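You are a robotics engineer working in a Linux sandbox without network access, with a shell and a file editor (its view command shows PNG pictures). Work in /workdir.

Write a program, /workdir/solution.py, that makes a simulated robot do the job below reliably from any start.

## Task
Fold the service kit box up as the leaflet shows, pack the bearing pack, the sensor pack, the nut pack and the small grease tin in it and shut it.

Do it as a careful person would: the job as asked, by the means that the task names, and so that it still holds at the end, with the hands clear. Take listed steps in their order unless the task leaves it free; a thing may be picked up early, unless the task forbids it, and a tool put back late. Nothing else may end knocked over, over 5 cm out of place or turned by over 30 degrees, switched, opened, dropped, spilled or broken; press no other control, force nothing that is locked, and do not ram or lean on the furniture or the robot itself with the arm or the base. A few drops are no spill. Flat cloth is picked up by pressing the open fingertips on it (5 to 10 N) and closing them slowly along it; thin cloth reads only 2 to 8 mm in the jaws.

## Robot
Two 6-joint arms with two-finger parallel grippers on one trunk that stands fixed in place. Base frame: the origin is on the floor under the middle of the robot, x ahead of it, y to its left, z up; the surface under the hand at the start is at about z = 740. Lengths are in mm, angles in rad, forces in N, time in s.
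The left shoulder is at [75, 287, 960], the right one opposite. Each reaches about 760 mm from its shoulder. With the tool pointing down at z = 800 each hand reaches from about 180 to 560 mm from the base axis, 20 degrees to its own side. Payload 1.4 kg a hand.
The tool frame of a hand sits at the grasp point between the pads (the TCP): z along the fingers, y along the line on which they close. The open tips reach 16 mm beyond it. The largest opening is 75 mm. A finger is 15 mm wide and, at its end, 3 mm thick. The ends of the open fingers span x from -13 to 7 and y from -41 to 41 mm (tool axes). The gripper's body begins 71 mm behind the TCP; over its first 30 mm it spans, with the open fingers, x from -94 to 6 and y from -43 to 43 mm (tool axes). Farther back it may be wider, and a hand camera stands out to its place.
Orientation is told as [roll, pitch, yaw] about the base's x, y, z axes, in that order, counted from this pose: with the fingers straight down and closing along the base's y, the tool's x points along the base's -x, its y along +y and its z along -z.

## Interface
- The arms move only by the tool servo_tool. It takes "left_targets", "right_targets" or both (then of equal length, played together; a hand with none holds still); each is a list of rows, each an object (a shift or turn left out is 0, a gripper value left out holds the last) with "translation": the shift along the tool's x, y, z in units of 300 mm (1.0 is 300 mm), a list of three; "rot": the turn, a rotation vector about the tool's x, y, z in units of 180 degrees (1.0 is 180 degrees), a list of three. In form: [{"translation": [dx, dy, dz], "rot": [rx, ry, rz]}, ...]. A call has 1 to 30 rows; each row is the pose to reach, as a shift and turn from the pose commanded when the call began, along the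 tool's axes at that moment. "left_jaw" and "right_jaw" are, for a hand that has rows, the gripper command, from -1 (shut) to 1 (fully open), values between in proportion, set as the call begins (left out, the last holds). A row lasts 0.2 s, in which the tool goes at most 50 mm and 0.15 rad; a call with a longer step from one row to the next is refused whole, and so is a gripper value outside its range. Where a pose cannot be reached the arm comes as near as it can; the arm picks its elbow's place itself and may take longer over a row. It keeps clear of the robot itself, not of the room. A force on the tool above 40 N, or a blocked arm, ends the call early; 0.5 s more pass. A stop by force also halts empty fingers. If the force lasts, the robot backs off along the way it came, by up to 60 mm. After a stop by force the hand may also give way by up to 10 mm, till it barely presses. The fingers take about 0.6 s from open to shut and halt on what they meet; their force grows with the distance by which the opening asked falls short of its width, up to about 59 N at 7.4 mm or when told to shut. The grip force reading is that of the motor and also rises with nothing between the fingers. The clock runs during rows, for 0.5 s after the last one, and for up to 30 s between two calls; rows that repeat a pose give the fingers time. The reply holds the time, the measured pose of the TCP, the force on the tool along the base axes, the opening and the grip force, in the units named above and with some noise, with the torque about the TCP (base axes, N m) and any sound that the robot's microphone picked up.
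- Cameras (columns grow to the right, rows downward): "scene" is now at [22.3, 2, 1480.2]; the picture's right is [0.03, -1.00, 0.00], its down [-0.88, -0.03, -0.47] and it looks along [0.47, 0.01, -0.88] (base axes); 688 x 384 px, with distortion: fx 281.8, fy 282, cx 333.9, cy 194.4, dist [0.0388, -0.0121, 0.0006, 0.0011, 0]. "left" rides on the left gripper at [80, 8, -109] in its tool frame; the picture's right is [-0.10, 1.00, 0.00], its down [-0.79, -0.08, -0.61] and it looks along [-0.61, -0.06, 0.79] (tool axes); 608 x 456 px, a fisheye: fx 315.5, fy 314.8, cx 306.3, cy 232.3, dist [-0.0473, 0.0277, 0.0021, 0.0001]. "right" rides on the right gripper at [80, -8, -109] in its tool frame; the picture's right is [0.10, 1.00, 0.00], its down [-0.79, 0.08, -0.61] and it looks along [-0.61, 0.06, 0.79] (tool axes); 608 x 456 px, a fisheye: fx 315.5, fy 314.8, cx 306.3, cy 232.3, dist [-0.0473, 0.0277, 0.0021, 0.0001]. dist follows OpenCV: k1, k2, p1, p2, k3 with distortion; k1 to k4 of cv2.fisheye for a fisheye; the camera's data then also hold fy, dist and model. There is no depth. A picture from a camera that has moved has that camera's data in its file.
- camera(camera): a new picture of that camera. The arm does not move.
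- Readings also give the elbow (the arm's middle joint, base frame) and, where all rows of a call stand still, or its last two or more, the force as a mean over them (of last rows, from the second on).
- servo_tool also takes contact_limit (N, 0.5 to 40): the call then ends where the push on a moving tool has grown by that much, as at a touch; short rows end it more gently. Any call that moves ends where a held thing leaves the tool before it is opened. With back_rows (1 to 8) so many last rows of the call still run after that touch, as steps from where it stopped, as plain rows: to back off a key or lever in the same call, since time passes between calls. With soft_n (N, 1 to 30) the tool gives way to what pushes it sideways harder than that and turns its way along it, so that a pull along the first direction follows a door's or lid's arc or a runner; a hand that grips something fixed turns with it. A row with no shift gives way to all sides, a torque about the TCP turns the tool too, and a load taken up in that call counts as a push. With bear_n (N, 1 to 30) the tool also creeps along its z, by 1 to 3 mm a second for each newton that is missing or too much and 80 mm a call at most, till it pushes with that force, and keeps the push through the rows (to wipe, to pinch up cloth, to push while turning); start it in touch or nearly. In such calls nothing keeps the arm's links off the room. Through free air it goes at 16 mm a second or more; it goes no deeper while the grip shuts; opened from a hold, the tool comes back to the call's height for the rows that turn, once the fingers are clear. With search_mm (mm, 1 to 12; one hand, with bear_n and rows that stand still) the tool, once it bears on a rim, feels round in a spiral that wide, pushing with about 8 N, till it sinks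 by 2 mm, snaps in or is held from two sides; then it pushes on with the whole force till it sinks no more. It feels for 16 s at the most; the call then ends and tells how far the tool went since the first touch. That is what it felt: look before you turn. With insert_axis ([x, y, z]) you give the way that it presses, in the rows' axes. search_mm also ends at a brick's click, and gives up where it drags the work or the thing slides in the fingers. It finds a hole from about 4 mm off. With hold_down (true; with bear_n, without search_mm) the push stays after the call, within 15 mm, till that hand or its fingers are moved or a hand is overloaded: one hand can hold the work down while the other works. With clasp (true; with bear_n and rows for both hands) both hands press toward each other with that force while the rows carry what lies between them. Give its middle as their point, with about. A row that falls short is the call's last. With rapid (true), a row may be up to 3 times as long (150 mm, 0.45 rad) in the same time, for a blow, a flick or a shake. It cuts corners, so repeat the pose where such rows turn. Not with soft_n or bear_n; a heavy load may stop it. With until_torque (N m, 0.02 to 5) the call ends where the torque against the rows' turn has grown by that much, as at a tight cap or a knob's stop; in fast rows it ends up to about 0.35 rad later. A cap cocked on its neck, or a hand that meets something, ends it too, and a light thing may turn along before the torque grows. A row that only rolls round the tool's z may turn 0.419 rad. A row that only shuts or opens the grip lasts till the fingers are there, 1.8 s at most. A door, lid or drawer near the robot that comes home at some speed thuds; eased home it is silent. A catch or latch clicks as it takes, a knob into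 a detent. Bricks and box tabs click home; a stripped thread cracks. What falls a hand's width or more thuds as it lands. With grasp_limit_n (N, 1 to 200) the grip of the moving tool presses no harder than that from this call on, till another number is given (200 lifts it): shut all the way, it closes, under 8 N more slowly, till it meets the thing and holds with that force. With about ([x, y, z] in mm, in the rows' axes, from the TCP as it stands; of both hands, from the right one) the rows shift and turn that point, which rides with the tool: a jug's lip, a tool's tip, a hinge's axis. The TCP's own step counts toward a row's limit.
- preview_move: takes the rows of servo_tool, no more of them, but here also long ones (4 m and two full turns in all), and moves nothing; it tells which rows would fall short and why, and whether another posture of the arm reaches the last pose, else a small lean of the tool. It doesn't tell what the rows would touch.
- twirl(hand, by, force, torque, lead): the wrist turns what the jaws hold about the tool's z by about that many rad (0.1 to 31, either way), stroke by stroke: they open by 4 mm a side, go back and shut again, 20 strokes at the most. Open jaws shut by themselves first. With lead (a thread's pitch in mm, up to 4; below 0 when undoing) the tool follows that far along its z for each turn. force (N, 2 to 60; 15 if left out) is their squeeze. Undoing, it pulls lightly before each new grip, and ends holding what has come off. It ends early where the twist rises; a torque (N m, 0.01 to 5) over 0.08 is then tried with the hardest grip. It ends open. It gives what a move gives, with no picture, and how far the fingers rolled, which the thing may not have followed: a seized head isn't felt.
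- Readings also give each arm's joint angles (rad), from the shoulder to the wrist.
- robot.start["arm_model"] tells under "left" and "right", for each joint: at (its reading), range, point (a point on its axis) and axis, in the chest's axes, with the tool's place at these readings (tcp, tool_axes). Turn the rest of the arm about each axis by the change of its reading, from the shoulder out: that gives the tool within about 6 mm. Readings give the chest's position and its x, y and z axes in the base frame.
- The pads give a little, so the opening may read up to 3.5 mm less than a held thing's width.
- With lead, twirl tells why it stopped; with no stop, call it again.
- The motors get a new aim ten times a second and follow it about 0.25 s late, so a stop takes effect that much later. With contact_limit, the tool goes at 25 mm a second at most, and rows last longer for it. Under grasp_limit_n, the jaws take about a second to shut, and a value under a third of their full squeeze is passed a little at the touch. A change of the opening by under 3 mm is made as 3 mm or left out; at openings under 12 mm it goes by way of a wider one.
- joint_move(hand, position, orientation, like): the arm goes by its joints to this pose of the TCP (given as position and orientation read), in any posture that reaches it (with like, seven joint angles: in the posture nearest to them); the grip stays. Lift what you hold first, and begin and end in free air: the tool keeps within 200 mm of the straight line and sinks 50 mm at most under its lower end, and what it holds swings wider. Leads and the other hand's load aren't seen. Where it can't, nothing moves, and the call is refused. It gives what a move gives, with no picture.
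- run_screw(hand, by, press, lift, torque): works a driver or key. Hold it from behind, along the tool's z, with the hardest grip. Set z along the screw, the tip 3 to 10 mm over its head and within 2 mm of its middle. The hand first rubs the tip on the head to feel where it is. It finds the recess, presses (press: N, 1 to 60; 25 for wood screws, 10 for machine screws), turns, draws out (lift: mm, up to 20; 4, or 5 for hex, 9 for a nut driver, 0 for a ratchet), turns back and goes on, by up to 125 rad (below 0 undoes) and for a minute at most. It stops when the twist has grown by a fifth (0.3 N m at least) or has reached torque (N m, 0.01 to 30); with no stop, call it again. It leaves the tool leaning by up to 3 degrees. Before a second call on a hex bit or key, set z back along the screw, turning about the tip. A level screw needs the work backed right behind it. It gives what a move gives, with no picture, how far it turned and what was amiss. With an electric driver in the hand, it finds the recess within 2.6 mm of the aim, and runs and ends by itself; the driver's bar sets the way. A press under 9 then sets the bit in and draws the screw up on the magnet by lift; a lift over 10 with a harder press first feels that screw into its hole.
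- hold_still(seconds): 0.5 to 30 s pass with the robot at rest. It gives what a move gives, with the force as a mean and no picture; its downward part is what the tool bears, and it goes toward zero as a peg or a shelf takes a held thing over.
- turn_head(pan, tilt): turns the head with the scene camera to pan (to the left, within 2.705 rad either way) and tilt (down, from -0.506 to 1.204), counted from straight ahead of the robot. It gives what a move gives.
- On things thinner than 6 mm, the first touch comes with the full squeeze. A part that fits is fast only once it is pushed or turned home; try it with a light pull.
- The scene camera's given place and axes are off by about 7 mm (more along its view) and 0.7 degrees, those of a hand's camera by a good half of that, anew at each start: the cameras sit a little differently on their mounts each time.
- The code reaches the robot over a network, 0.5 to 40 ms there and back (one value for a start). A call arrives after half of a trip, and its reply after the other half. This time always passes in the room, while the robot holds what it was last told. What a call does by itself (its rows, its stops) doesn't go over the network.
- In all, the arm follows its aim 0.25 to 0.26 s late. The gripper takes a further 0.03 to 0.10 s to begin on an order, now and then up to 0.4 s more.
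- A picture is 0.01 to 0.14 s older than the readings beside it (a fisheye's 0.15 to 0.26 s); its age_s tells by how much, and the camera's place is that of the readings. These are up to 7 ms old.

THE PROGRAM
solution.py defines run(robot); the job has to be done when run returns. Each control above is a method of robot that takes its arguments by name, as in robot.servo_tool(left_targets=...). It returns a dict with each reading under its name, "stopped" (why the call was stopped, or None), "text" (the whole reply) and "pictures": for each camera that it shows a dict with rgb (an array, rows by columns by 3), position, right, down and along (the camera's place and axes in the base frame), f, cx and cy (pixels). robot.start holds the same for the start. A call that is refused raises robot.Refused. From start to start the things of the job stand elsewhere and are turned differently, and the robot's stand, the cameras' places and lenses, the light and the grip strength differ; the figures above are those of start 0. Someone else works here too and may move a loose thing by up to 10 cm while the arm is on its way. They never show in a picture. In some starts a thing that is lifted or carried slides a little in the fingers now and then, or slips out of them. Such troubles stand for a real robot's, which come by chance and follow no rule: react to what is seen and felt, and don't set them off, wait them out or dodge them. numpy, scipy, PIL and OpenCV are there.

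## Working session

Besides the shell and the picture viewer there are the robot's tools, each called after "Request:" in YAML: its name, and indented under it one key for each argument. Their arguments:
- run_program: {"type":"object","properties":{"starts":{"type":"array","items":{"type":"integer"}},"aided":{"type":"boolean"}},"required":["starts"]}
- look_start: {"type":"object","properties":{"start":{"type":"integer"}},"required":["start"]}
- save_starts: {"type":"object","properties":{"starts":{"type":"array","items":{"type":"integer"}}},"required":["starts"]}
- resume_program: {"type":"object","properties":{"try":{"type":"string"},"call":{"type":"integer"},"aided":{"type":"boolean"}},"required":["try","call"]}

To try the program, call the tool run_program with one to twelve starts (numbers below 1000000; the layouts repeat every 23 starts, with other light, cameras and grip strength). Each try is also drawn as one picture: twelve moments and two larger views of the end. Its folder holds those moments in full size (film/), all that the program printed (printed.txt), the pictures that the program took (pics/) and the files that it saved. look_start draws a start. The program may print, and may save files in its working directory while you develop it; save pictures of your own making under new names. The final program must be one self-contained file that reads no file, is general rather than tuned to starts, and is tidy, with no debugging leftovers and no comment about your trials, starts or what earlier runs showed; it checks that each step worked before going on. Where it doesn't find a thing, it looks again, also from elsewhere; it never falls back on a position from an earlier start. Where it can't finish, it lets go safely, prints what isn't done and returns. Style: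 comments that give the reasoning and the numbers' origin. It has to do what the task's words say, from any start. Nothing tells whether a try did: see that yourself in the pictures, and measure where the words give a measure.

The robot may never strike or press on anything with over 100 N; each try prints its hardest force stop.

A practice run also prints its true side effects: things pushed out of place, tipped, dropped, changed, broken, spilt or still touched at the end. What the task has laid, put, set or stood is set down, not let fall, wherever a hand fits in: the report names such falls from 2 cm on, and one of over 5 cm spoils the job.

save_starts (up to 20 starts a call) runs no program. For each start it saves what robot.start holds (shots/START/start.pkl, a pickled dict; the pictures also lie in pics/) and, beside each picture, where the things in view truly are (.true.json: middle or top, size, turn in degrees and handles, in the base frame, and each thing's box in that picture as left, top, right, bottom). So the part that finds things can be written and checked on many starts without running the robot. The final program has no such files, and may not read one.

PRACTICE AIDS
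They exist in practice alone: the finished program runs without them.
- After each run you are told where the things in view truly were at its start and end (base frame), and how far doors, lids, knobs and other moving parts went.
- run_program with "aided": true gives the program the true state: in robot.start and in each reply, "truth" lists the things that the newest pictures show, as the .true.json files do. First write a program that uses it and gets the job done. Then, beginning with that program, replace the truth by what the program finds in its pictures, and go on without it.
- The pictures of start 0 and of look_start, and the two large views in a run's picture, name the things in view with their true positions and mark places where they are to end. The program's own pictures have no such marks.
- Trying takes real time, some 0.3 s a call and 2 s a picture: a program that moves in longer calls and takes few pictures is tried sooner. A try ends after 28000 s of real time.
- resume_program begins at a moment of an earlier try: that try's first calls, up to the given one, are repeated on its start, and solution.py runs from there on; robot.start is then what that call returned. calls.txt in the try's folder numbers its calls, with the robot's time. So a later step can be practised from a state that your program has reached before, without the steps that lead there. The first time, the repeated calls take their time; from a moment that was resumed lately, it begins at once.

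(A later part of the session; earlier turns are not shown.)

```bash
cd /workdir && grep -n "class Pinch" -A 135 src/f_fold.py
```

```text
138:class Pinch(Work):
139-    """Lift a panel that lies flat: one fingertip presses beside its crease, the other pinches its edge."""
140-    spots = None
141-    IDLE = 21                      # each degree that the hand tilts beyond this adds one to the fold that stays
142-
143-    def __init__(self, name, places, risen=0):
144-        super().__init__(name, places)
145-        self.tops = [(abs(risen + top - 38) * 1.5, top) for top in (38, 33, 28, 23) if risen + top - self.IDLE < 27]
146-
147-    def length(self):
148-        return PANELS[self.name].length + (PANELS["inner"].length if self.name == "top" else 0)
149-
150-    def options(self, eyes, box):
151-        options = []
152-        for cost, along in edge_spots(self.name):
153-            crease, edge, beyond = on_map(eyes.from_edge, apply(box.crease(self.name, along), [(x, 0, 0) for x in (-5, self.length(), self.length() + 12)]))
154-            # The outer fingertip must not catch on the table's edge: it stands on the table, or the card overhangs.
155-            risk = 6 * max(12 - max(beyond, -edge), 0)
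156-            options += [(cost + risk + abs(lean) + extra, (along, sign, lean, top)) for sign in (1, -1)
157-                        for lean in (0, -15, 15, -30, 30) for extra, top in self.tops if crease > 10]
158-        return options
159-
160-    def plan(self, box, along, sign, lean, top):
161-        name = self.name
162-        C, start = box.crease(name, along), box.angles[name] + (box.angles["inner"] if name == "top" else 0)
163-        corner = -6 * np.sign(lean)
164-        lead = max(start, 0) + 4.5           # by this the panel is ahead of the line between the fingertips
165-        span = self.length() * cos(lead)
166-        weight = 26 if start < 8 else 20
167-        touching = ["table", PANELS[name].parent] + with_children(name)
168-
169-        def step(z, tilt, opening, press=0, inward=0.0, **manner):
170-            inward *= np.clip((35 - tilt) / 20, 0, 1) * (1 if start < 8 else 0.6)
171-            key = key_at(C, (-5, 0, z), across(90 + tilt, sign, lean), (corner, -sign * opening / 2, TIP), (-inward * press, 0, -press))
172-            return Step(key, opening, box.but({name: tilt + lead}), touching, **manner)
173-
174-        wide = span + 14
175-        steps = [step(40, -4.5, wide), step(17, -4.5, wide, exact=True), step(7, -4.5, wide), step(0, -4.5, wide, 1, speed=12),
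176-                 step(0, -4.5, wide, 14, speed=12, weighs=True), step(0, -4.5, wide, weight, speed=12),
177-                 step(0, -4.5, wide, weight, 0.31, speed=12), step(0, -4.5, span + 2, weight, 0.31, grip=11)]
178-        steps += [step(0, tilt, span + 1, weight, 0.31, grip=11, spin=5) for tilt in np.linspace(-4.5, top, 4)[1:]]
179-        steps[-1].hold = 8
180-        steps += [Step(steps[-1].key.pushing((0, 0, -press)), 75, steps[-1].box, touching) for press in (10, 0)]
181-        return steps + [drawn_out(steps[-1], 50, box)]
182-
183-    def act(self, space, hand, steps):
184-        if not space.perform(hand, steps[:-3]):
185-            return False
186-        if self.name == "top" and abs(space.arms.opening(hand) - self.length()) < 14:
187-            self.gain = np.degrees(separation(steps[0].key.pose, steps[-1].key.pose)[1]) - 4.5 - self.IDLE
188-        return space.perform(hand, steps[-3:])
189-
190-    def outcome(self, box):
191-        return {"inner": (15, 14)} if self.name == "top" else {self.name: (15, 10)}
192-
193-
194-class Sweep(Work):
195-    """Push a panel whose edge is off the table so far past its place that it stays there when it springs back."""
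196-    TOPS = {"side": 150, "front": 90, "wing": 155}
197-
198-    def __init__(self, name, places=()):
199-        super().__init__(name, places)
200-        # Held beyond the floor, the box would fold at the crease opposite the wall.
201-        kind = name.rstrip("+-")
202-        self.top, self.spots = self.TOPS[kind], {"side": HOLDING_SPOTS, "front": FLOOR_SPOTS, "wing": LID_SPOTS}[kind]
203-
204-    def options(self, eyes, box):
205-        outward = box.crease(self.name)[:3, 0]
206-        return [(cost + extra + max(-flank_slope(R, outward), 0), (along, R))
207-                for extra, along in edge_spots(self.name) for cost, R in leanings(np.eye(4), -outward, 15)]
208-
209-    def plan(self, box, along, R):
210-        steps = push_plan(box, self.name, self.top, along, R)
211-        steps[-1].hold = 10
212-        # The way back ends where the panel no longer follows.
213-        steps += [Step(step.key.pushing((0, 0, 0)), 0, step.box, step.touching) for step in steps[-2:2:-1]
214-                  if step.box.angles[self.name] > SET * self.top - 15]
215-        return steps + [drawn_out(steps[-1], 55)]
216-
217-    def outcome(self, box):
218-        if self.name == "front":
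219-            return {"front": (42, 15), "inner": (30, 15)}
220-        # The hand that holds the lid down reaches over the back ears, and may have brushed them.
221-        ears = {ear: (box.angles[ear], 12) for ear in ("back ear+", "back ear-") if self.spots is LID_SPOTS}
222-        return {self.name: (SET * self.top, 25), **ears}
223-
224-
225-class Hoist(Work):
226-    """An inner wall that is bent far would only fold on under a push: fingers hold it by its faces and lead the front wall up."""
227-    spots = FLOOR_SPOTS
228-
229-    def options(self, eyes, box):
230-        return [((115 - top + abs(lean)) / 3 + abs(along) / 10, (top, along, sign, lean))
231-                for top in (115, 100) for along in (0, -40, 40) for sign in (1, -1) for lean in (0, -15, 15, -30, 30)]
232-
233-    def plan(self, box, top, along, sign, lean):
234-        start = box.angles["front"]
235-
236-        def step(angle, opening, pull=0, **manner):
237-            shape = box.but({"front": angle, "inner": min(box.angles["inner"], top - angle - box.angles["top"])})
238-            key = key_at(shape.crease("inner", along, shape.angles["inner"]), (24, 0, 0), across(0, sign, lean))
239-            return Step(key.pushing(pull * shape.crease("top")[:3, 2]), opening, shape, ["inner"], speed=25, **manner)
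240-
241-        steps = [step(start, 30, exact=True), step(start, 3, grip=45)] + [step(angle, 3, 3, grip=45) for angle in stages(start, 90, 15)[1:]]
242-        steps[-1].exact, steps[-1].hold = True, 10
243-        steps += [step(SET * 90, 3, grip=45), step(SET * 90, 30)]
244-        return [drawn_out(steps[0], 50)] + steps + [drawn_out(steps[-1], 50)]
245-
246-    def outcome(self, box):
247-        return {"front": (42, 15), "inner": (40, 15)}
248-
249-
250-class Twist(Work):
251-    """Fingers that reach down along an ear's upright crease, hold the ear by its faces and turn it in."""
252-
253-    def options(self, eyes, box):
254-        return [(abs(lean) / 2 + 2 * (150 - top) + i, (top, sign, lean, upright))
255-                for sign in (1, -1) for lean in (0, -12, 12, -24, 24) for top in (150, 142, 134) for i, upright in enumerate((89, 80))]
256-
257-    def plan(self, box, top, sign, lean, upright):
258-        name, side = self.name, PANELS[self.name].parent
259-        start, held = box.angles[name], box.but({side: upright})
260-        down, radius = -np.sign(box.crease(name)[2, 1]), PANELS[name].length - (9 if sign > 0 else 16)
261-
262-        def step(shape, angle, opening, **manner):
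263-            R = held.crease(name, fold=angle)[:3, :3] @ axes((0, down, 0), (sign, 0, 0)) @ ry(np.radians(lean))
264-            key = key_at(np.eye(4), apply(shape.crease(name, fold=angle), (radius, down * 4, 0)), R)
265-            return Step(key, opening, shape.but({name: angle}), [name], **manner)
266-
267-        wide = 30 + abs(upright - box.angles[side]) / 2
268-        steps = [step(box, start, wide), step(held, start, wide)] + [step(held, angle, 3, grip=40) for angle in stages(start, top, 25)]
269-        steps[-1].hold = 12
270-        rest = min(SET * top, 90)
271-        steps += [step(held, rest, 3, grip=40), step(box, rest, 3, grip=40), step(box, rest, 24)]
272-        return [drawn_out(steps[0], 45)] + steps + [drawn_out(steps[-1], 45)]
273-
```

```bash
cd /workdir && wc -l src/*.py && cat dev/why.py && cat dev/mk.sh && cat dev/probe.py
```

```text
   281 src/a_geom.py
   117 src/b_box.py
   175 src/c_arms.py
   267 src/d_space.py
   116 src/e1_picture.py
   216 src/e2_belief.py
    98 src/e3_things.py
   222 src/e4_eyes.py
   125 src/f2_carry.py
   624 src/f_fold.py
   406 src/g_job.py
  2647 total
from off import *
def why(j,hand,steps,other=None):
    s=j.space;worst=(99,);wc=(99,)
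    for i,st in enumerate(steps):
        q,aim,room=s.postures(hand,st.key)
        r=[np.minimum(q-Q_LOW,Q_HIGH-q),np.minimum(aim-Q_LOW,Q_HIGH-aim)+.04,.5-abs(aim-q)]
        k=np.unravel_index(np.argmin(r),(3,6))
        if 100*room-4<worst[0]: worst=(100*room-4,i,'qag'[k[0]]+str(k[1]+1))
        if room<0: continue
        c=s.clearance(hand,q,st.key.pose,st.opening,st.box,st.touching,other);ca=self_clearance(arm_balls(hand,aim,st.opening),other);cs=self_clearance(arm_balls(hand,q,st.opening),other)
        og=j.eyes.other_gaps(arm_balls(hand,q,st.opening,st.key.pose))
        if min(c,ca)<wc[0]: wc=(min(c,ca),i,'aim' if ca<c else 'self' if cs==c else 'other '+part(og.argmin()) if og.min()-8<=c+0.1 else 'box')
    return f'reach {worst[0]:.0f}@{worst[1:]} clear {wc[0]:.0f}@{wc[1:]}'
def show(j,w,box=None,hands=HANDS,n=8):
    box=box or j.eyes.box
    for hand in hands:
        for c,a in sorted(w.options(j.eyes,box),key=lambda o:o[0])[:n]:
            print(hand[0],f'{c:.0f}',[round(float(x)) if np.isscalar(x) and not isinstance(x,str) else x if isinstance(x,str) else x[:,2].round(1).tolist() for x in a],why(j,hand,w.plan(box,*a)))
if __name__=='__main__':
    j=load(sys.argv[1],int(sys.argv[2]))
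    print(j.eyes.belief.mean[PLACE]*(1,1,.2865),{n:(None if i.pose is None else i.pose[:2,3].round()) for n,i in j.eyes.items.items()})
    show(j,eval(sys.argv[3]),None,sys.argv[4].split(','),int(sys.argv[5]))
# mk.sh [run call] : builds solution.py, with the state of that run at that call for resuming
cd /workdir; cat src/a_*.py src/b_*.py src/c_*.py src/d_*.py src/e[1-4]_*.py src/f_fold.py src/f2_carry.py src/g_job.py > dev/all.py; cat dev/all.py dev/probe.py dev/exp.py > solution.py
if [ -n "$1" ]; then python3 -c "
import base64,zlib
print('STATE =',base64.b64encode(zlib.compress(open('runs/$1/state_$2.pkl','rb').read())))" >> solution.py; fi
python3 -m pyflakes solution.py 2>/dev/null | head


import pickle, time
np.set_printoptions(precision=1, suppress=True, linewidth=190)
NAMES = {"left side": "side-", "right side": "side+", "left front ear": "front ear-", "right front ear": "front ear+", "left back ear": "back ear-",
         "right back ear": "back ear+", "front wall": "front", "wall top": "top", "inner wall": "inner", "back wall": "back", "lid": "lid", "lid flap": "flap",
         "left lid wing": "wing-", "right lid wing": "wing+"}
SHORT = {n: "".join(w[0] for w in n.rstrip("+-").split()) + n[len(n.rstrip("+-")):] for n in CREASES}
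SHORT["flap"] = "fl"; VERBOSE = []; LOG = []; TRUTH = {}; FRESH = {}


say = print
def print(*a):
    with open("log.txt", "a") as f: say(*a, file=f)


class Spy:
    """Passes calls on, keeps the truth of aided runs and logs pictures."""
    def __init__(self, robot):
        self.robot, self.start, self.Refused, self.n, self.last = robot, robot.start, robot.Refused, 0, robot.start
        self.keep(robot.start)
        pickle.dump(dict(robot.start), open("start.pkl", "wb")); self.t0 = time.time()
    def keep(self, r):
        for t in r.get("truth", []): TRUTH[NAMES.get(t["name"].replace("service kit box ", ""), t["name"])] = t
        FRESH.clear(); FRESH.update({NAMES.get(t["name"].replace("service kit box ", ""), t["name"]): t for t in r.get("truth", [])})
        if "left_position" in r: self.last = r
    def __getattr__(self, name):
        def call(**k):
            r = getattr(self.robot, name)(**k); self.n += 1; self.keep(r); return r
        return call


def true_box():
    t = TRUTH.get("service kit box")
    return t and np.array([*t["centre"][:2], t["yaw"]])


_picture = Eyes.picture
def picture(self, camera):
    before = pickle.dumps((self.belief.mean, self.belief.cover, self.belief.mount, self.doubts, self.joints, len(self.pictures)))
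    p = _picture(self, camera); self.count = getattr(self, "count", 0) + 1
    data = dict(p.data, rgb=cv2.imencode(".png", p.data["rgb"])[1])
    with open("log.pkl", "ab") as f: pickle.dump((camera, data, {k: v for k, v in self.arms.reply.items() if k != "pictures"}, dict(TRUTH), set(FRESH), before), f)
    return p
Eyes.picture = picture
_glance = Eyes.glance
def glance(self, camera):
    doubts = list(self.doubts); T0 = inverse(self.box.base) @ self.arms.pose(camera) if camera in HANDS else None
    p = _glance(self, camera); f = self.last[1]; m = self.belief.mean[PLACE]; t = true_box()
    o = f"  #{self.count} {camera[0]} {self.arms.reply['time_s']:.0f}s {f.sum()}/{len(f)}{' LOST' * self.lost}"
    if T0 is not None: o += f" d{(inverse(self.box.base) @ self.arms.pose(camera) - T0)[:3, 3]}"
    if t is not None: o += f" e[{m[0] - t[0]:.0f} {m[1] - t[1]:.0f} {(np.degrees(m[2] / 200) - t[2] + 180) % 360 - 180:.0f}]"
    o += "".join(f" {SHORT[n]}={self.box.angles[n]:.0f}{'?' * (n in self.doubts)}" + (f"({FRESH[n]['now']:.0f})" if n in FRESH else "") for n in CREASES
                 if n in doubts or n in self.doubts or (n in FRESH and abs(FRESH[n]["now"] - self.box.angles[n]) > 6))
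    LOG.append(o)
    if self.lost or re.search(r"=", o): print(o)
    return p
Eyes.glance = glance
def note(self, tag, hand=None):
    o = f"{tag} {self.arms.reply['time_s']:.0f}s call {self.robot.n} " + " ".join(f"{SHORT[n]}={FRESH[n]['now']:.0f}" for n in CREASES if n in FRESH and abs(FRESH[n]["now"] - self.box.angles[n]) > 4)
    if hand:
        B = inverse(self.box.base);k = self.arms.key[hand];r = self.arms.reply
        o += f" | {hand[0]} {apply(B @ self.arms.pose(hand), k.point)} want {apply(B @ k.pose, k.point)} F {turn(B, r[hand + '_contact_force'])} w {r[hand + '_opening']} {r[hand + '_gripper_force']}"
    print(o)
Eyes.note = note


def snapshot(job):
    e, a = job.eyes, job.arms
    state = dict(belief=(e.belief.mean, e.belief.cover, e.belief.mount), maps=(e.to_leaflet.astype(np.float16), e.from_edge.astype(np.float16)), tc=e.table_colours, joints=e.joints,
                 items={n: (i.pose, i.packed) for n, i in e.items.items()}, arms=(a.command, a.goal, a.play, a.trim, a.jaw, a.clicks, {k: v for k, v in a.reply.items() if k != "pictures"}),
                 grip=job.space.grip, locked=job.locked, seated=job.seated, risen=job.risen, n=job.robot.n, truth=dict(TRUTH))
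    with open(f"state_{job.robot.n}.pkl", "wb") as f: pickle.dump(state, f)


def restore(robot, state):
    job = Job.__new__(Job); e = job.eyes = Eyes.__new__(Eyes); a = job.arms = e.arms = Arms.__new__(Arms)
    job.robot = e.robot = a.robot = robot; e.belief = Belief(); e.belief.mean, e.belief.cover, e.belief.mount = state["belief"]; e.box = e.belief.box()
    e.to_leaflet, e.from_edge = (m.astype(np.float32) for m in state["maps"]); e.table_colours, e.joints = {k: v if isinstance(v, list) else [v] for k, v in state["tc"].items()}, state["joints"]
    e.items = {name: Item(name) for name in ITEMS}; e.doubts, e.lost, e.pictures = {}, False, []; e.fixed = set(); e.untouched = e.box.angles
    if state['locked']: e.expect(LOCKED)
    if state.get('seated'): e.expect({'top': (90, 0), 'inner': (90, 0)})
    for n, i in e.items.items(): i.pose, i.packed = state["items"][n]
    a.command, a.goal, a.play, a.trim, a.jaw, a.clicks, a.reply = state["arms"]; a.errors, a.carrying = e.errors, False
    a.key = {h: Key(a.pose(h)) for h in HANDS}
    job.space = Space(a, e); job.space.grip = state["grip"]; job.surveyed, job.locked, job.attempts = True, state["locked"], Counter(); robot.n = state["n"]; job.risen = state.get("risen", 17 * (e.box.angles["inner"] > 12)); job.seated = state.get("seated", state["locked"]); TRUTH.update(state["truth"])
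    return job


def wrap(name):
    plain = getattr(Job, name)
    def method(self, *a):
        snapshot(self)
        if name == "advance" and any(STOP_AT and re.search(STOP_AT, str(w)) for w in a[0]): raise Defeat("stop here")
        print(f"-- {name} call {self.robot.n} {self.arms.reply['time_s']:.0f}s real {time.time() - self.robot.t0:.0f}s box {self.eyes.belief.mean[PLACE] * (1, 1, 0.2865)}")
        return plain(self, *a)
    setattr(Job, name, method)
wrap("advance"); wrap("carry"); wrap("rake")
STATE = None; STOP_AT = None


def run(robot):
    import base64, zlib, traceback
    robot = Spy(robot)
    job = restore(robot, pickle.loads(zlib.decompress(base64.b64decode(STATE)))) if STATE else Job(robot)
    try:
        job.run(); say("DONE")
    except Exception as x:
        say("FAILED", repr(x), "" if isinstance(x, Defeat) else traceback.format_exc()[-900:])
    open("glances.txt", "w").write("\n".join(LOG))
    say(f"end call {robot.n} {job.arms.reply['time_s']:.0f}s real {time.time() - robot.t0:.0f}s cpu {time.process_time():.0f}s")
```

```bash
cd /workdir && sed -i 's/def __init__(self, name, places, risen=0):/def __init__(self, name, places=(), risen=0):/' src/f_fold.py && cat src/g_job.py
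```

```text
# ---------------------------------------------------------------- the job

# Where the box may be put for a work: y and yaw (degrees), the best first. Worked out from the arms' reach and
# joint limits, so that one place serves as many works in a row as can be.
FAR_SIDE = [(70, 26), (120, 25), (60, 35), (160, 20), (0, 20), (160, 35)]
FRONT = [(55, -12), (45, -22), (20, -10), (20, -22), (65, -24), (0, 0), (60, -34), (-20, -10)]
FAR_WING = [(30, 20), (0, 28), (60, 28), (0, 10), (30, 38)]
NEAR_WING = [(20, -10), (0, 0), (0, -20), (40, 10)]
BACK = [(30, 10), (90, 15), (110, 5)]
LID = [(30, 10), (30, 20), (0, 0), (80, 0), (30, -15)]
PACKING = [(-40, -10), (0, 0), (-80, -10), (80, 10), (140, 10)]
ELSEWHERE = [(y, yaw) for yaw in (0, 15, -15, 32, -32) for y in (0, 70, -50, 140)]
ENOUGH = 5                         # the merit from which a work is done where the box lies


class Job:
    def __init__(self, robot):
        self.robot, self.eyes = robot, Eyes(robot)
        self.arms = self.eyes.arms
        self.space = Space(self.arms, self.eyes)
        self.surveyed = self.locked = self.seated = False
        self.risen = 0                   # degrees of the inner wall's first fold, reckoned from the pinches that held
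        self.attempts = Counter()

    def count(self, what, most):
        self.attempts[what] += 1
        if self.attempts[what] > most:
            raise Defeat(f"the {what} has not worked")

    def varied(self, options, failed):
        """After a failure the costs are jumbled, so that another of the good ways gets its turn."""
        return [(cost + self.space.chance.uniform(0, 12 * failed), arguments) for cost, arguments in options]

    def clear_view(self):
        for hand in HANDS:
            self.space.park(hand)

    def find_blank(self):
        self.clear_view()
        for pan, tilt in ((0.12, 1.1), (0.4, 1.0), (-0.3, 1.0), (0.1, 0.8)):
            self.arms.take(self.robot.turn_head(pan=pan, tilt=tilt))
            if self.eyes.survey():
                break
        else:
            raise Defeat("the flat box is not to be seen")
        # Two views from each hand teach the filter most of that arm's errors.
        for hand in HANDS:
            for wanted in ((0.4, 0, -1), (-0.3, 0.5 * SIGN[hand], -1)):
                if self.space.view(hand, self.eyes.box.base[:3, 3], wanted):
                    self.eyes.glance(hand)
            self.space.park(hand)
        self.eyes.map_table(self.eyes.glance("scene"))
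        self.surveyed = True

    def find_item(self, item):
        """Look for an item with the head, and then with the hands: where it was, and all over the table."""
        eyes, last, item.pose = self.eyes, item.pose, None
        self.clear_view()
        if eyes.find_items(eyes.glance("scene"), [item]):
            return
        spots = [last[:3, 3]] if last is not None else []
        spots += [eyes.box.base[:3, 3]] * self.locked + [(x, y, TABLE) for y in (-120, -330, 100, 330) for x in (380, 600)]
        for spot in spots:
            hand = "right" if spot[1] < 50 else "left"
            if self.space.view(hand, np.array(spot), (0.3, 0, -1)) and eyes.find_items(eyes.glance(hand), [item]):
                return
        raise Defeat(f"the {item.name} is not to be found")

    def inspect(self, *cameras):
        """Look at the box till its place and the angles of the creases last worked on are clear."""
        eyes = self.eyes
        for camera in cameras:
            eyes.glance(camera)
        if eyes.doubts or eyes.lost:
            eyes.glance("scene")
        for turn_number in range(4):
            if eyes.lost:
                self.clear_view()
                eyes.glance("scene")
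            if not eyes.doubts and not eyes.lost:
                return
            C = eyes.box.crease(next(iter(eyes.doubts), "front"))
            hand = OTHER[cameras[-1]] if turn_number % 2 else cameras[-1]
            way = C[:3, 1] * np.sign(C[:3, 1] @ (C[:3, 3] - shoulder(hand))) * (1, 1, 0)
            if self.space.view(hand, C[:3, 3], (way if turn_number < 2 else -0.3 * way) - UP):
                eyes.glance(hand)
        eyes.doubts.clear()

    def assign(self, work, box, at_least=-np.inf):
        """How a work is best done: merit, hand, its arguments, and those of the other hand's hold; None if it cannot be."""
        space, plan = self.space, partial(work.plan, box)
        failed = self.attempts[str(work)] > 0 and not isinstance(work, Drag)
        options = dict.fromkeys(HANDS, self.varied(work.options(self.eyes, box), failed))
        choices = {hand: space.choose(hand, options[hand], plan, None, at_least) for hand in HANDS}
        for _ in range(8):
            hand = max(HANDS, key=lambda hand: choices[hand][2] if choices[hand] else -np.inf)
            if choices[hand] is None:
                break
            steps, arguments, merit = choices[hand]
            if work.spots is None:
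                return merit, hand, arguments, None
            holds, meanwhile = work.holds(self.eyes, box, steps, OTHER[hand])
            hold = space.choose(OTHER[hand], holds, partial(work.hold_plan, box), space.swept(hand, meanwhile))
            if hold is not None:
                return merit, hand, arguments, hold[1]
            options[hand] = [option for option in options[hand] if option[1] is not arguments]
            choices[hand] = space.choose(hand, options[hand], plan, None, at_least)
        return None

    def carry_out(self, work, merit, hand, arguments, hold):
        space, eyes, other = self.space, self.eyes, OTHER[hand]
        print(f"== {work}: {hand} {merit:.0f}", [(a if isinstance(a, str) else round(a)) if np.isscalar(a) else (a[:, 2] if a.ndim > 1 else a).round(1).tolist() for a in arguments], hold and hold[0], f"call {self.robot.n}")  # DEV
        self.count(str(work), 24 if isinstance(work, Drag) else 12)
        before, begun = eyes.box, False
        try:
            if hold is None:
                space.make_room(hand, work.plan(before, *arguments))
            else:
                space.make_room(other, work.hold_plan(before, *hold))
                space.perform(other, space.approach(other, work.hold_plan, hold))
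            steps, begun = space.approach(hand, work.plan, arguments), True
            if not work.act(space, hand, steps):
                raise Trouble("the hand was stopped")
        except Trouble as trouble:
            print(f"{work}: {trouble}")
            space.withdraw(hand)
        if hold is not None:
            space.withdraw(other, 80)          # from the floor to well above the walls
        if begun:
            eyes.expect(work.outcome(before), steps[-1].box.base if isinstance(work, Drag) else None)
        self.locked, self.seated, self.risen = self.locked or work.locked, self.seated or work.seated, self.risen + work.gain
        self.inspect(*((hand,) if hold is None else (other, hand)))
        for item in eyes.items.values():
            if item.packed:
                item.pose = eyes.box.base @ inverse(before.base) @ item.pose

    def place_for(self, good_places, judge, merit=-np.inf):
        """A place for the box at which `judge` finds a way of more than this merit; None if there is none."""
        eyes, best, tried, patience = self.eyes, None, set(), time.process_time() + 300
        # The arms are cramped nearer than x = 405: the box goes there only to keep off the leaflet.
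        for places, nearest in product((good_places, ELSEWHERE), (405, 370, 335)):
            for y, yaw in places:
                x = eyes.inside_edge(nearest, y, 100)
                if (best is None or merit < 2 * ENOUGH) and (x, y, yaw) not in tried and time.process_time() < patience:
                    tried.add((x, y, yaw))
                    goal = on_table(x, y, np.radians(yaw))
                    with eyes.without(*eyes.items.values()):
                        choice = eyes.spares_leaflet(way_to(eyes.box, goal)) and judge(eyes.box.but(base=goal), merit)
                    if choice:
                        merit, best = choice[0], goal
        return best

    def move_box(self, goal):
        eyes = self.eyes
        taken = np.any([footprint(box) for box in way_to(eyes.box, goal)], 0)
        if not self.locked:
            # The flat front's corners, 203 mm from the floor's middle, will swing about all the places in FRONT.
            taken |= np.hypot(MAP[..., 0] - goal[0, 3], np.minimum(MAP[..., 1] - FRONT[0][0], 0)) < 203
        room = distance_to(taken) - 20
        for item in eyes.items.values():
            if item.pose is None:
                self.find_item(item)
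        for item in sorted(eyes.items.values(), key=lambda item: item.pose[1, 3]):
            while not item.packed and on_map(room, apply(item.pose, item.rim(0))).min() < -8:
                if not self.put_aside(item, room):
                    break          # the room is generous, and with the box elsewhere the item may be easier to reach
        for _ in range(4):
            drag = Drag(goal)
            choice = self.assign(drag, eyes.box)
            if choice is None:
                raise Defeat("the box cannot be moved to where the arms reach it")
            self.carry_out(drag, *choice)
            shift, angle = separation(goal, eyes.box.base)
            if shift < 12 and angle < 0.08:
                return

    def advance(self, works):
        """Do the one of these works that suits best as the box lies, or else move the box for the first."""
        box, placing = self.eyes.box, f"placing for the {works[0]}"
        choices = [(self.assign(work, box), work) for work in works]
        choice, work = max(choices, key=lambda entry: entry[0][0] if entry[0] else -np.inf)
        merit = choice[0] if choice else -np.inf
        if max(box.angles[side] for side in SIDES) < 55:
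            # As yet there is no wall to drag it by. Its near side is best reached well inside the table's edge.
            if merit < 4 * self.attempts[str(work)] and self.attempts["slide of the box"] < 10:
                slide = Slide(on_table(self.eyes.inside_edge(420, 160, 205), 160, 0 if box.base[0, 0] > 0 else np.pi))
                stroke = self.assign(slide, box)
                if stroke is not None:
                    return self.carry_out(slide, *stroke)
        elif merit < ENOUGH * max(2 * self.attempts[str(work)] - 1, 1) and self.attempts[placing] < (4 if choice else 8):
            # The oftener a work has failed, the more is a better place worth the move.
            place = self.place_for(works[0].places, partial(self.assign, works[0]), merit + ENOUGH)
            if place is not None:
                self.attempts[placing] += 1
                return self.move_box(place)
        if choice is None:
            raise Defeat(f"the arms have no way to do the {works[0]}")
        self.carry_out(work, *choice)

    def folds_left(self):
        """The works that may come next, by the leaflet's steps and the angles that the creases have kept."""
        angle = self.eyes.box.angles

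        def upright(name, least, places):
            # At 17 degrees an edge is well enough off the table for a finger to push it; 12 may do.
            if angle[name] < (17 if self.attempts[str(Pinch(name))] < 2 else 12):
                return [Pinch(name, places)]
            return [] if angle[name] >= least else [Sweep(name, places)]

        def ear(name, places):
            return [Twist(name, places)] * int(angle[name] < 70)

        def wing(name, places):
            # A wing that leans out by 12 degrees lands on its side wall; most come to within 5.
            return upright(name, 85 if self.attempts[str(Sweep(name))] < 3 else 81, places)

        if not self.locked:
            # The ears of a side that leans out by 15 degrees stand so high that the inner wall jams on them.
            sides = [work for end in "+-" if max(angle["front ear" + end], angle["back ear" + end]) < 30
                     for work in upright("side" + end, 77, FAR_SIDE)]
            # The inner wall's edge is got off the table before the front ears stand in the gripper's way. A finger needs
            # it 8 degrees up, and from 30 on it buckles. So small an angle may be read 10 degrees too high, or 4 too low.
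            seen = angle["front"] + angle["top"] + angle["inner"]
            risen, least = np.clip(self.risen, seen - 10, seen + 4), 8 if max(angle["front ear+"], angle["front ear-"]) > 30 else 15
            edge = [Pinch("top", FAR_SIDE, risen)] * int(risen < least)
            ears = ear("back ear+", FAR_SIDE) + (edge or ear("front ear-", FAR_SIDE) + ear("front ear+", FRONT)) + ear("back ear-", FRONT)
            raising = Hoist if seen > (42 if self.attempts[str(Sweep("front"))] == 0 else 33) else Sweep
            return sides or ears or [Roll("inner wall", FRONT) if angle["front"] > 27 else raising("front", FRONT)]
        if not self.seated:
            return [Seat("inner wall", FRONT)]
        # Once items lie on the floor, it can hardly be held down for more folding.
        if angle["flap"] > 55 or any(item.packed for item in self.eyes.items.values()):
            return []
        if angle["back"] > 13:
            return [Bend("flap", LID)]
        # The wings and the flap can only be got off the table while the lid still lies on it.
        edges = wing("wing-", NEAR_WING) + upright("flap", 13, LID) + wing("wing+", FAR_WING)
        return edges or ear("back ear+", FAR_SIDE) + ear("back ear-", FRONT) or [Lift("back", BACK)]

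    def choose_carry(self, item, pose, goals, box, merit=-np.inf):
        """The best way to move an item from a pose to one of the goals: merit, hand, grasp and goal; None if none has this merit."""
        space, best = self.space, None
        options = self.varied(grasps(item), self.attempts[f"carrying of the {item.name}"] > 2)
        with self.eyes.without(item):
            picks = [(space.ease(hand, pick_plan(box, pose, *grasp)), cost, hand, grasp) for hand in HANDS for cost, grasp in options]
            tried = Counter()
            for ease, cost, hand, grasp in sorted((pick for pick in picks if pick[0] is not None), key=lambda pick: pick[1] - pick[0]):
                # Grasps of the same lean and width lead to the same poses at the goals: two of each kind are enough.
                kind = hand, round(grasp[0].pose[2, 0], 2), grasp[1]
                tried[kind] += 1
                if ease - cost > merit and tried[kind] <= 2:
                    put = space.choose(hand, [(extra + cost, (goal,)) for extra, goal in goals], partial(put_plan, box, pose, *grasp), None, merit)
                    if put is not None:
                        merit = min(put[2], ease - cost)
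                        best = merit, hand, grasp, put[1][0]
        return best

    def sight(self, item, hand, plan):
        """Go to where a plan for an item's pose begins and look from there; True if the plan still holds."""
        before, steps = item.pose, plan(item.pose)
        self.space.make_room(hand, steps)
        self.space.travel(hand, steps[0].key.pose, steps[0].opening)
        self.follow(item, hand)
        item.pose = item.turned_like(before)
        shift, angle = separation(before, item.pose)
        return (shift < 25 and angle < 0.35 and np.allclose(self.arms.key[hand].pose, steps[0].key.pose, atol=5)
                and all(self.arms.joints_for(hand, step.key.pose)[1] > 0.01 for step in plan(item.pose)))

    def follow(self, item, hand):
        if not self.eyes.find_items(self.eyes.glance(hand), [item], 150):
            self.find_item(item)

    def carry(self, item, goals):
        """Try to take an item to the best of these places; False if none is within reach as it lies."""
        space, eyes, arms = self.space, self.eyes, self.arms
        choice = self.choose_carry(item, item.pose, goals, eyes.box)
        if choice is None:
            return False
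        self.count(f"carrying of the {item.name}", 10)
        _, hand, grasp, goal = choice
        print(f"== carry {item.name}: {hand} z {grasp[0].pose[:3, 2].round(2)} {item.pose[:2, 3]} -> {goal[:3, 3]} call {self.robot.n}")  # DEV
        planned_for = eyes.box.base
        try:
            if not self.sight(item, hand, lambda pose: pick_plan(eyes.box, pose, *grasp) + put_plan(eyes.box, pose, *grasp, goal)):
                return True
            arms.carrying = space.perform(hand, pick_plan(eyes.box, item.pose, *grasp))
            eyes.note("grasp", hand)  # DEV
            if not arms.carrying or abs(arms.opening(hand) - grasp[1]) > 7 or not space.perform(hand, put_plan(eyes.box, item.pose, *grasp, goal)[:-LOWERING]):
                raise Trouble("it is not held")
            if goal[2, 3] > TABLE and space.finds_box(hand, planned_for):
                goal = eyes.box.base @ inverse(planned_for) @ goal
            elif goal[2, 3] > TABLE:
                # The box has been moved meanwhile: the item goes back, at its present height, to where it lay.
                arms.move(**{hand: Key(raised(item.pose @ grasp[0].pose, OVER_WALLS))})
                goal = item.pose
            if not space.perform(hand, put_plan(eyes.box, item.pose, *grasp, goal)[-LOWERING:]):
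                raise Trouble("it is not set down")
            item.pose = goal
        except Trouble as trouble:
            print(f"{item.name}: {trouble}")
            space.withdraw(hand, 90)
        arms.carrying = False
        self.follow(item, hand)
        return True

    def rake(self, item):
        """Try to draw an item along that cannot be grasped where it lies; False if it is out of reach even so."""
        space, eyes = self.space, self.eyes
        options = {hand: self.varied(rakes(item, eyes, hand), self.attempts[f"fetching of the {item.name}"] > 4) for hand in HANDS}
        plan = partial(rake_plan, eyes.box, item.pose)
        with eyes.without(item):
            choices = [(space.choose(hand, options[hand], plan), hand) for hand in HANDS]
        choice, hand = max(choices, key=lambda entry: entry[0][2] if entry[0] else -np.inf)
        if choice is None:
            return False
        self.count(f"fetching of the {item.name}", 14)
        print(f"== rake {item.name}: {hand} {choice[2]:.0f} {choice[1][0].T[[0, 2]].round(2).tolist()} {item.pose[:2, 3]} by {choice[1][1]} over {choice[1][3]} call {self.robot.n}")  # DEV
        if self.sight(item, hand, lambda pose: rake_plan(eyes.box, pose, *choice[1])):
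            space.perform(hand, rake_plan(eyes.box, item.pose, *choice[1]))
            self.follow(item, hand)
        return True

    def put_aside(self, item, room):
        return self.carry(item, spare_places(item, self.eyes, room)) or self.rake(item)

    def pack(self, item):
        eyes, pose = self.eyes, item.pose
        if pose is None:
            return self.find_item(item)
        goals = slots(item, eyes, self.attempts[item.name] >= 2)
        if self.carry(item, goals):
            return

        def judge(box, merit):
            return self.choose_carry(item, pose, [(cost, box.base @ inverse(eyes.box.base) @ goal) for cost, goal in goals], box, merit)

        # A grasp that reaches beyond 560 mm is too slanted for the box, and the item is brought nearer. Else the box is.
        near = min(np.linalg.norm((pose[:3, 3] - shoulder(hand))[:2]) for hand in HANDS) < 560
        self.attempts[item.name] += near
        place = self.place_for(PACKING, judge) if near and self.attempts[item.name] < 5 else None
        if place is not None:
            self.move_box(place)
        elif not self.put_aside(item, distance_to(footprint(eyes.box)) - 40):
            # Something else may have been taken for it.
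            self.count(f"reaching for the {item.name}", 3)
            self.find_item(item)

    def is_shut(self):
        angle = self.eyes.box.angles
        # Only its flap, jammed inside the front wall, keeps the lid down: without that it springs back by 60 degrees.
        return angle["back"] > 80 and angle["back"] + angle["lid"] > 174

    def next_step(self):
        """Do the next thing that the scene calls for; False when there is none left."""
        loose = [self.eyes.items[name] for name in SLOTS if not self.eyes.items[name].packed]
        if not self.surveyed:
            self.find_blank()
        elif self.eyes.lost:
            self.count("finding of the box", 6)
            self.inspect(HANDS[self.attempts["finding of the box"] % 2])
        elif self.is_shut() and not loose:
            self.clear_view()
            return False
        elif self.folds_left():
            self.advance(self.folds_left())
        elif loose:
            self.pack(loose[0])
        else:
            self.advance([Shut("lid", LID)])
        return True

    def let_go(self):
        for hand in HANDS:
            with suppress(Trouble):
                self.space.withdraw(hand)
        self.arms.carrying = False

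    def undone(self):
        tasks = ["folding the box"] * (not self.locked or bool(self.folds_left()))
        tasks += [f"packing the {name}" for name, item in self.eyes.items.items() if not item.packed]
        return tasks + ["shutting the lid"] * (not self.is_shut())

    def run(self):
        while True:
            try:
                if not self.next_step():
                    return
            except Trouble as trouble:
                # Trouble between two works, on an arm's way: both hands back off before the next try.
                print(trouble)
                self.count("moving of the arms", 15)
                self.let_go()


def run(robot):
    job = Job(robot)
    try:
        job.run()
        print("The box is folded, packed and shut.")
    except Defeat as defeat:
        job.let_go()
        with suppress(Trouble):
            job.clear_view()
        print(f"Stopped, as {defeat}. Not done: {', '.join(job.undone()) or 'parking the arms'}.")
```

```bash
cd /workdir && sed -n 1,137p src/f_fold.py; cat dev/off.py; cat dev/exp.py
```

```text
# ---------------------------------------------------------------- the ways to fold

TORQUE = 1.25                      # N mm that a mm of crease resists with while it is being folded
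SET = 0.58                         # the share of a fold that stays once it has been held for some seconds

# The creases' angles once the inner wall's tabs have clicked into the floor.
LOCKED = {"front": (90, 0), "top": (79, 0), "inner": (101, 0), **{name + end: (90, 0) for name in ("side", "front ear") for end in "+-"}}

# Where a hand may hold the blank down: panel, cost (the nearer to the floor the better), place in the flat blank.
FLOOR_SPOTS = [("floor", 0, (x, y)) for y in (-35, 35) for x in (0, -50, 50)]
HOLDING_SPOTS = FLOOR_SPOTS + [(name, cost, (x, y)) for name, cost, y in (("front", 2, -102), ("back", 2, 102), ("inner", 6, -158), ("lid", 6, 170))
                               for x in (0, -50, 50)]
LID_SPOTS = [("lid", cost, (x, y)) for cost, y in ((0, 190), (3, 160)) for x in (0, -40, 40)]


def extent(name, far):
    """From where to where a panel's outline runs along its crease, so far from it."""
    panel = PANELS[name]
    p = apply(inverse(panel.crease), np.column_stack([panel.outline, np.zeros(len(panel.outline))]))
    return np.sort(p[abs(p[:, 0] - far) < 0.5, 1])


def edge_spots(name):
    """Places along a crease at which the panel has its full length, with their cost."""
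    ends = extent(name, PANELS[name].length)
    return [(5 * abs(share), ends.mean() + share * np.ptp(ends)) for share in (0, -0.32, 0.32)]


def across(elevation, sign, lean=0):
    """In a crease's frame: fingers that point at the crease from this elevation and close across it."""
    return axes((-cos(elevation), 0, -sin(elevation)), (0, sign, 0)) @ ry(np.radians(lean))


def against(key, way, box, names, opening=0):
    """Shift a key along `way` to where its fingers just touch these panels, coming from that way."""
    balls = place_balls(key.pose, hand_balls("left", opening)[:2 * len(FINGER)])
    shift = 60.0
    for _ in range(12):
        gap = box.gaps(balls + np.append(way * shift, 0))[among(names)].min()
        shift -= gap
        if gap < 0.3 or shift < -10:
            break
    return key.shifted(way * shift)


def flank_slope(R, outward):
    """By how many degrees the flank of the shut fingers that faces against `outward` looks upward."""
    near, far = (turn(frame(R=R), [(x, y, z) for x in (6, back) for y in (-thick, thick)]) for z, thick, back in ((16, 3, -6), (0, 5.3, -18)))
    run = (far @ outward).min() - (near @ outward).min()
    return np.degrees(np.arctan2(run, 16 * -R[2, 2]))


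def polar(radius, angle):
    """A vector in a crease's frame."""
    return np.array([radius * cos(angle), 0, radius * sin(angle)])


def stages(start, end, step):
    return np.linspace(start, end, int(abs(end - start) / step) + 2)


def push(box, name, along, R, effort=1.0, finger=0.0):
    """Fingers that push a panel round a level crease: by its edge while it is low, later on its face."""
    C, family = box.crease(name, along), [name] if name.startswith("side") else with_children(name)
    ahead = [other for other in family if other in (name, "inner") or box.angles[other] < 50]
    corners = apply(inverse(C), np.vstack([box.corners(other) for other in ahead])) * (1, 0, 1)
    edge = turn(C, corners[np.linalg.norm(corners, axis=1).argmax()])
    span, out = np.linalg.norm(edge), unit(edge)
    normal, level = np.cross(C[:3, 1], out), np.cross(C[:3, 1], UP)
    rise = np.degrees(np.arctan2(out[2], out @ level)) % 360
    # A wing is so short that the fingers would jam on its edge if they were led deeper than they first touch it.
    overlap, steep = (9, 75) if name.startswith("wing") else (17, 60)
    face = np.clip((rise - steep) / 30, 0, 1)
    radius = span - face * np.clip(0.3 * span, 17, 45)
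    tip = C[:3, 3] + radius * out + (1 - face) * overlap * R[:, 2]
    # A fingertip that drags on the table would wedge: it keeps 7 mm above it, if the edge is high enough.
    tip[2] = max(tip[2], TABLE + np.clip(C[2, 3] + edge[2] - TABLE - 9, 3.5, 7))
    if finger:
        # Open fingers lean only so far that the rear one keeps off the table as well.
        most = np.arcsin(np.clip((tip[2] - TABLE - 7) / abs(2 * finger), 0, 1))
        R = C[:3, :3] @ ry(min(most - np.arcsin(abs(R[2, 1])), 0)) @ C[:3, :3].T @ R
    key = against(key_at(np.eye(4), tip, R, (0, finger, TIP)), level if rise < 90 else normal, box, family, 2 * abs(finger))
    # Friction lifts the edge only while the fingers also push toward the crease.
    slant = np.clip(rise + flank_slope(R, level) + 15, 28, 90)
    lift = TORQUE * np.ptp(extent(name, 0)) / ((radius + span) / 2)          # the fingers slide inward only half as far as they are led
    # Panels with a second crease would buckle there under the full push.
    inward = {"front": 3, "back": 1.5}.get(name, 6)
    force = -effort * lift * normal - (1 - face) * max(lift * cos(slant) / sin(slant), inward * cos(rise)) * out
    # Once the panel lags by some 6 degrees, the next steps' force would only jam the fingers on its edge, or make them
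    # slide down its face and lose their leverage.
    return Step(key.pushing(force), 2 * abs(finger), box, with_children(name) + ["table"], speed=25 if span < 120 else 45,
                steer=(-normal, face * out) if effort else None, slack=span * sin(6))


def push_plan(box, name, top, along, R, finger=0.0):
    start = box.angles[name]
    steps = [push(box.but({name: angle}), name, along, R, float(angle > start), finger) for angle in stages(start, top, 10 if name.startswith("wing") else 15)]
    beside = Step(steps[0].key.shifted(17 * box.crease(name)[:3, 0]), steps[0].opening, box, ["table"], exact=True)
    touch = Step(steps[0].key.pushing((0, 0, 0)), steps[0].opening, box, steps[0].touching, speed=25)
    return [drawn_out(beside, 50), beside, touch] + steps


class Work:
    """An operation on the box.

    Its options are pairs of a cost and the arguments of one way to plan it. `places` are where the box may be
    put for it, the best first: y and yaw (degrees) at which the arms' reach and joint limits allow it.
    """
    spots = HOLDING_SPOTS
    locked, seated, gain = False, False, 0          # what no picture shows: a work sets them when it has heard or felt it

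    def __init__(self, name, places=()):
        self.name, self.places = name, places

    def __str__(self):
        return f"{type(self).__name__.lower()} of the {self.name}"

    def holds(self, eyes, box, steps, hand):
        """The options of the hand that holds the box down meanwhile, and the steps that it has to leave room for."""
        boxes = [step.box for step in steps[::max(len(steps) // 3, 1)] + steps[-1:]]
        return [(cost + extra, (spot, R, boxes)) for name, extra, spot in self.spots
                if all(later.lies_flat(name) for later in boxes) and on_map(eyes.from_edge, apply(box.base, [(*spot, 0)]))[0] > 20
                for cost, R in leanings(np.eye(4), (0.5, SIGN[hand], 0), 30)], steps

    def hold_plan(self, box, spot, R, boxes):
        """Shut fingertips pressing on a panel that lies on the table."""
        key = key_at(box.base, (*spot, CARD + 1), box.base[:3, :3].T @ R, force=(0, 0, -20))
        flat = [name for name in PANELS if boxes[0].lies_flat(name)] + ["table"]
        return ([Step(key.shifted(-65 * R[:, 2]), 0, box)] + [Step(key.shifted(z * UP), 0, box, flat) for z in (6, 2, -2)] +
                [Step(key.pushing((0, 0, -10)), 0, box, flat, weighs=True)] + [Step(key, 0, later, flat) for later in boxes])

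    def act(self, space, hand, steps):
        return space.perform(hand, steps)


"""Offline job from a snapshot."""
import pickle,time,sys
exec(open('/workdir/dev/all.py').read()+open('/workdir/dev/probe.py').read())
class Rb: n=0;t0=0
def load(run,call): return restore(Rb(),pickle.load(open(f'/workdir/runs/{run}/state_{call}.pkl','rb')))
def part(i):
    n=2*len(FINGER);H=len(hand_balls('left',0))
    return 'finger' if i<n else 'body' if i<n+24 else 'motor' if i<n+28 else 'stalk' if i<H-1 else 'camera' if i<H else 'wrist' if i<H+5 else 'forearm' if i<H+15 else 'upper'
def nearest(A,B):
    d=np.linalg.norm(A[:,None,:3]-B[:,:3],axis=2)-A[:,3,None]-B[:,3];i,j=np.unravel_index(d.argmin(),d.shape);return f'{d.min():.0f} {part(i)}/{part(j)}'
print = say
STOP_AT = None
```

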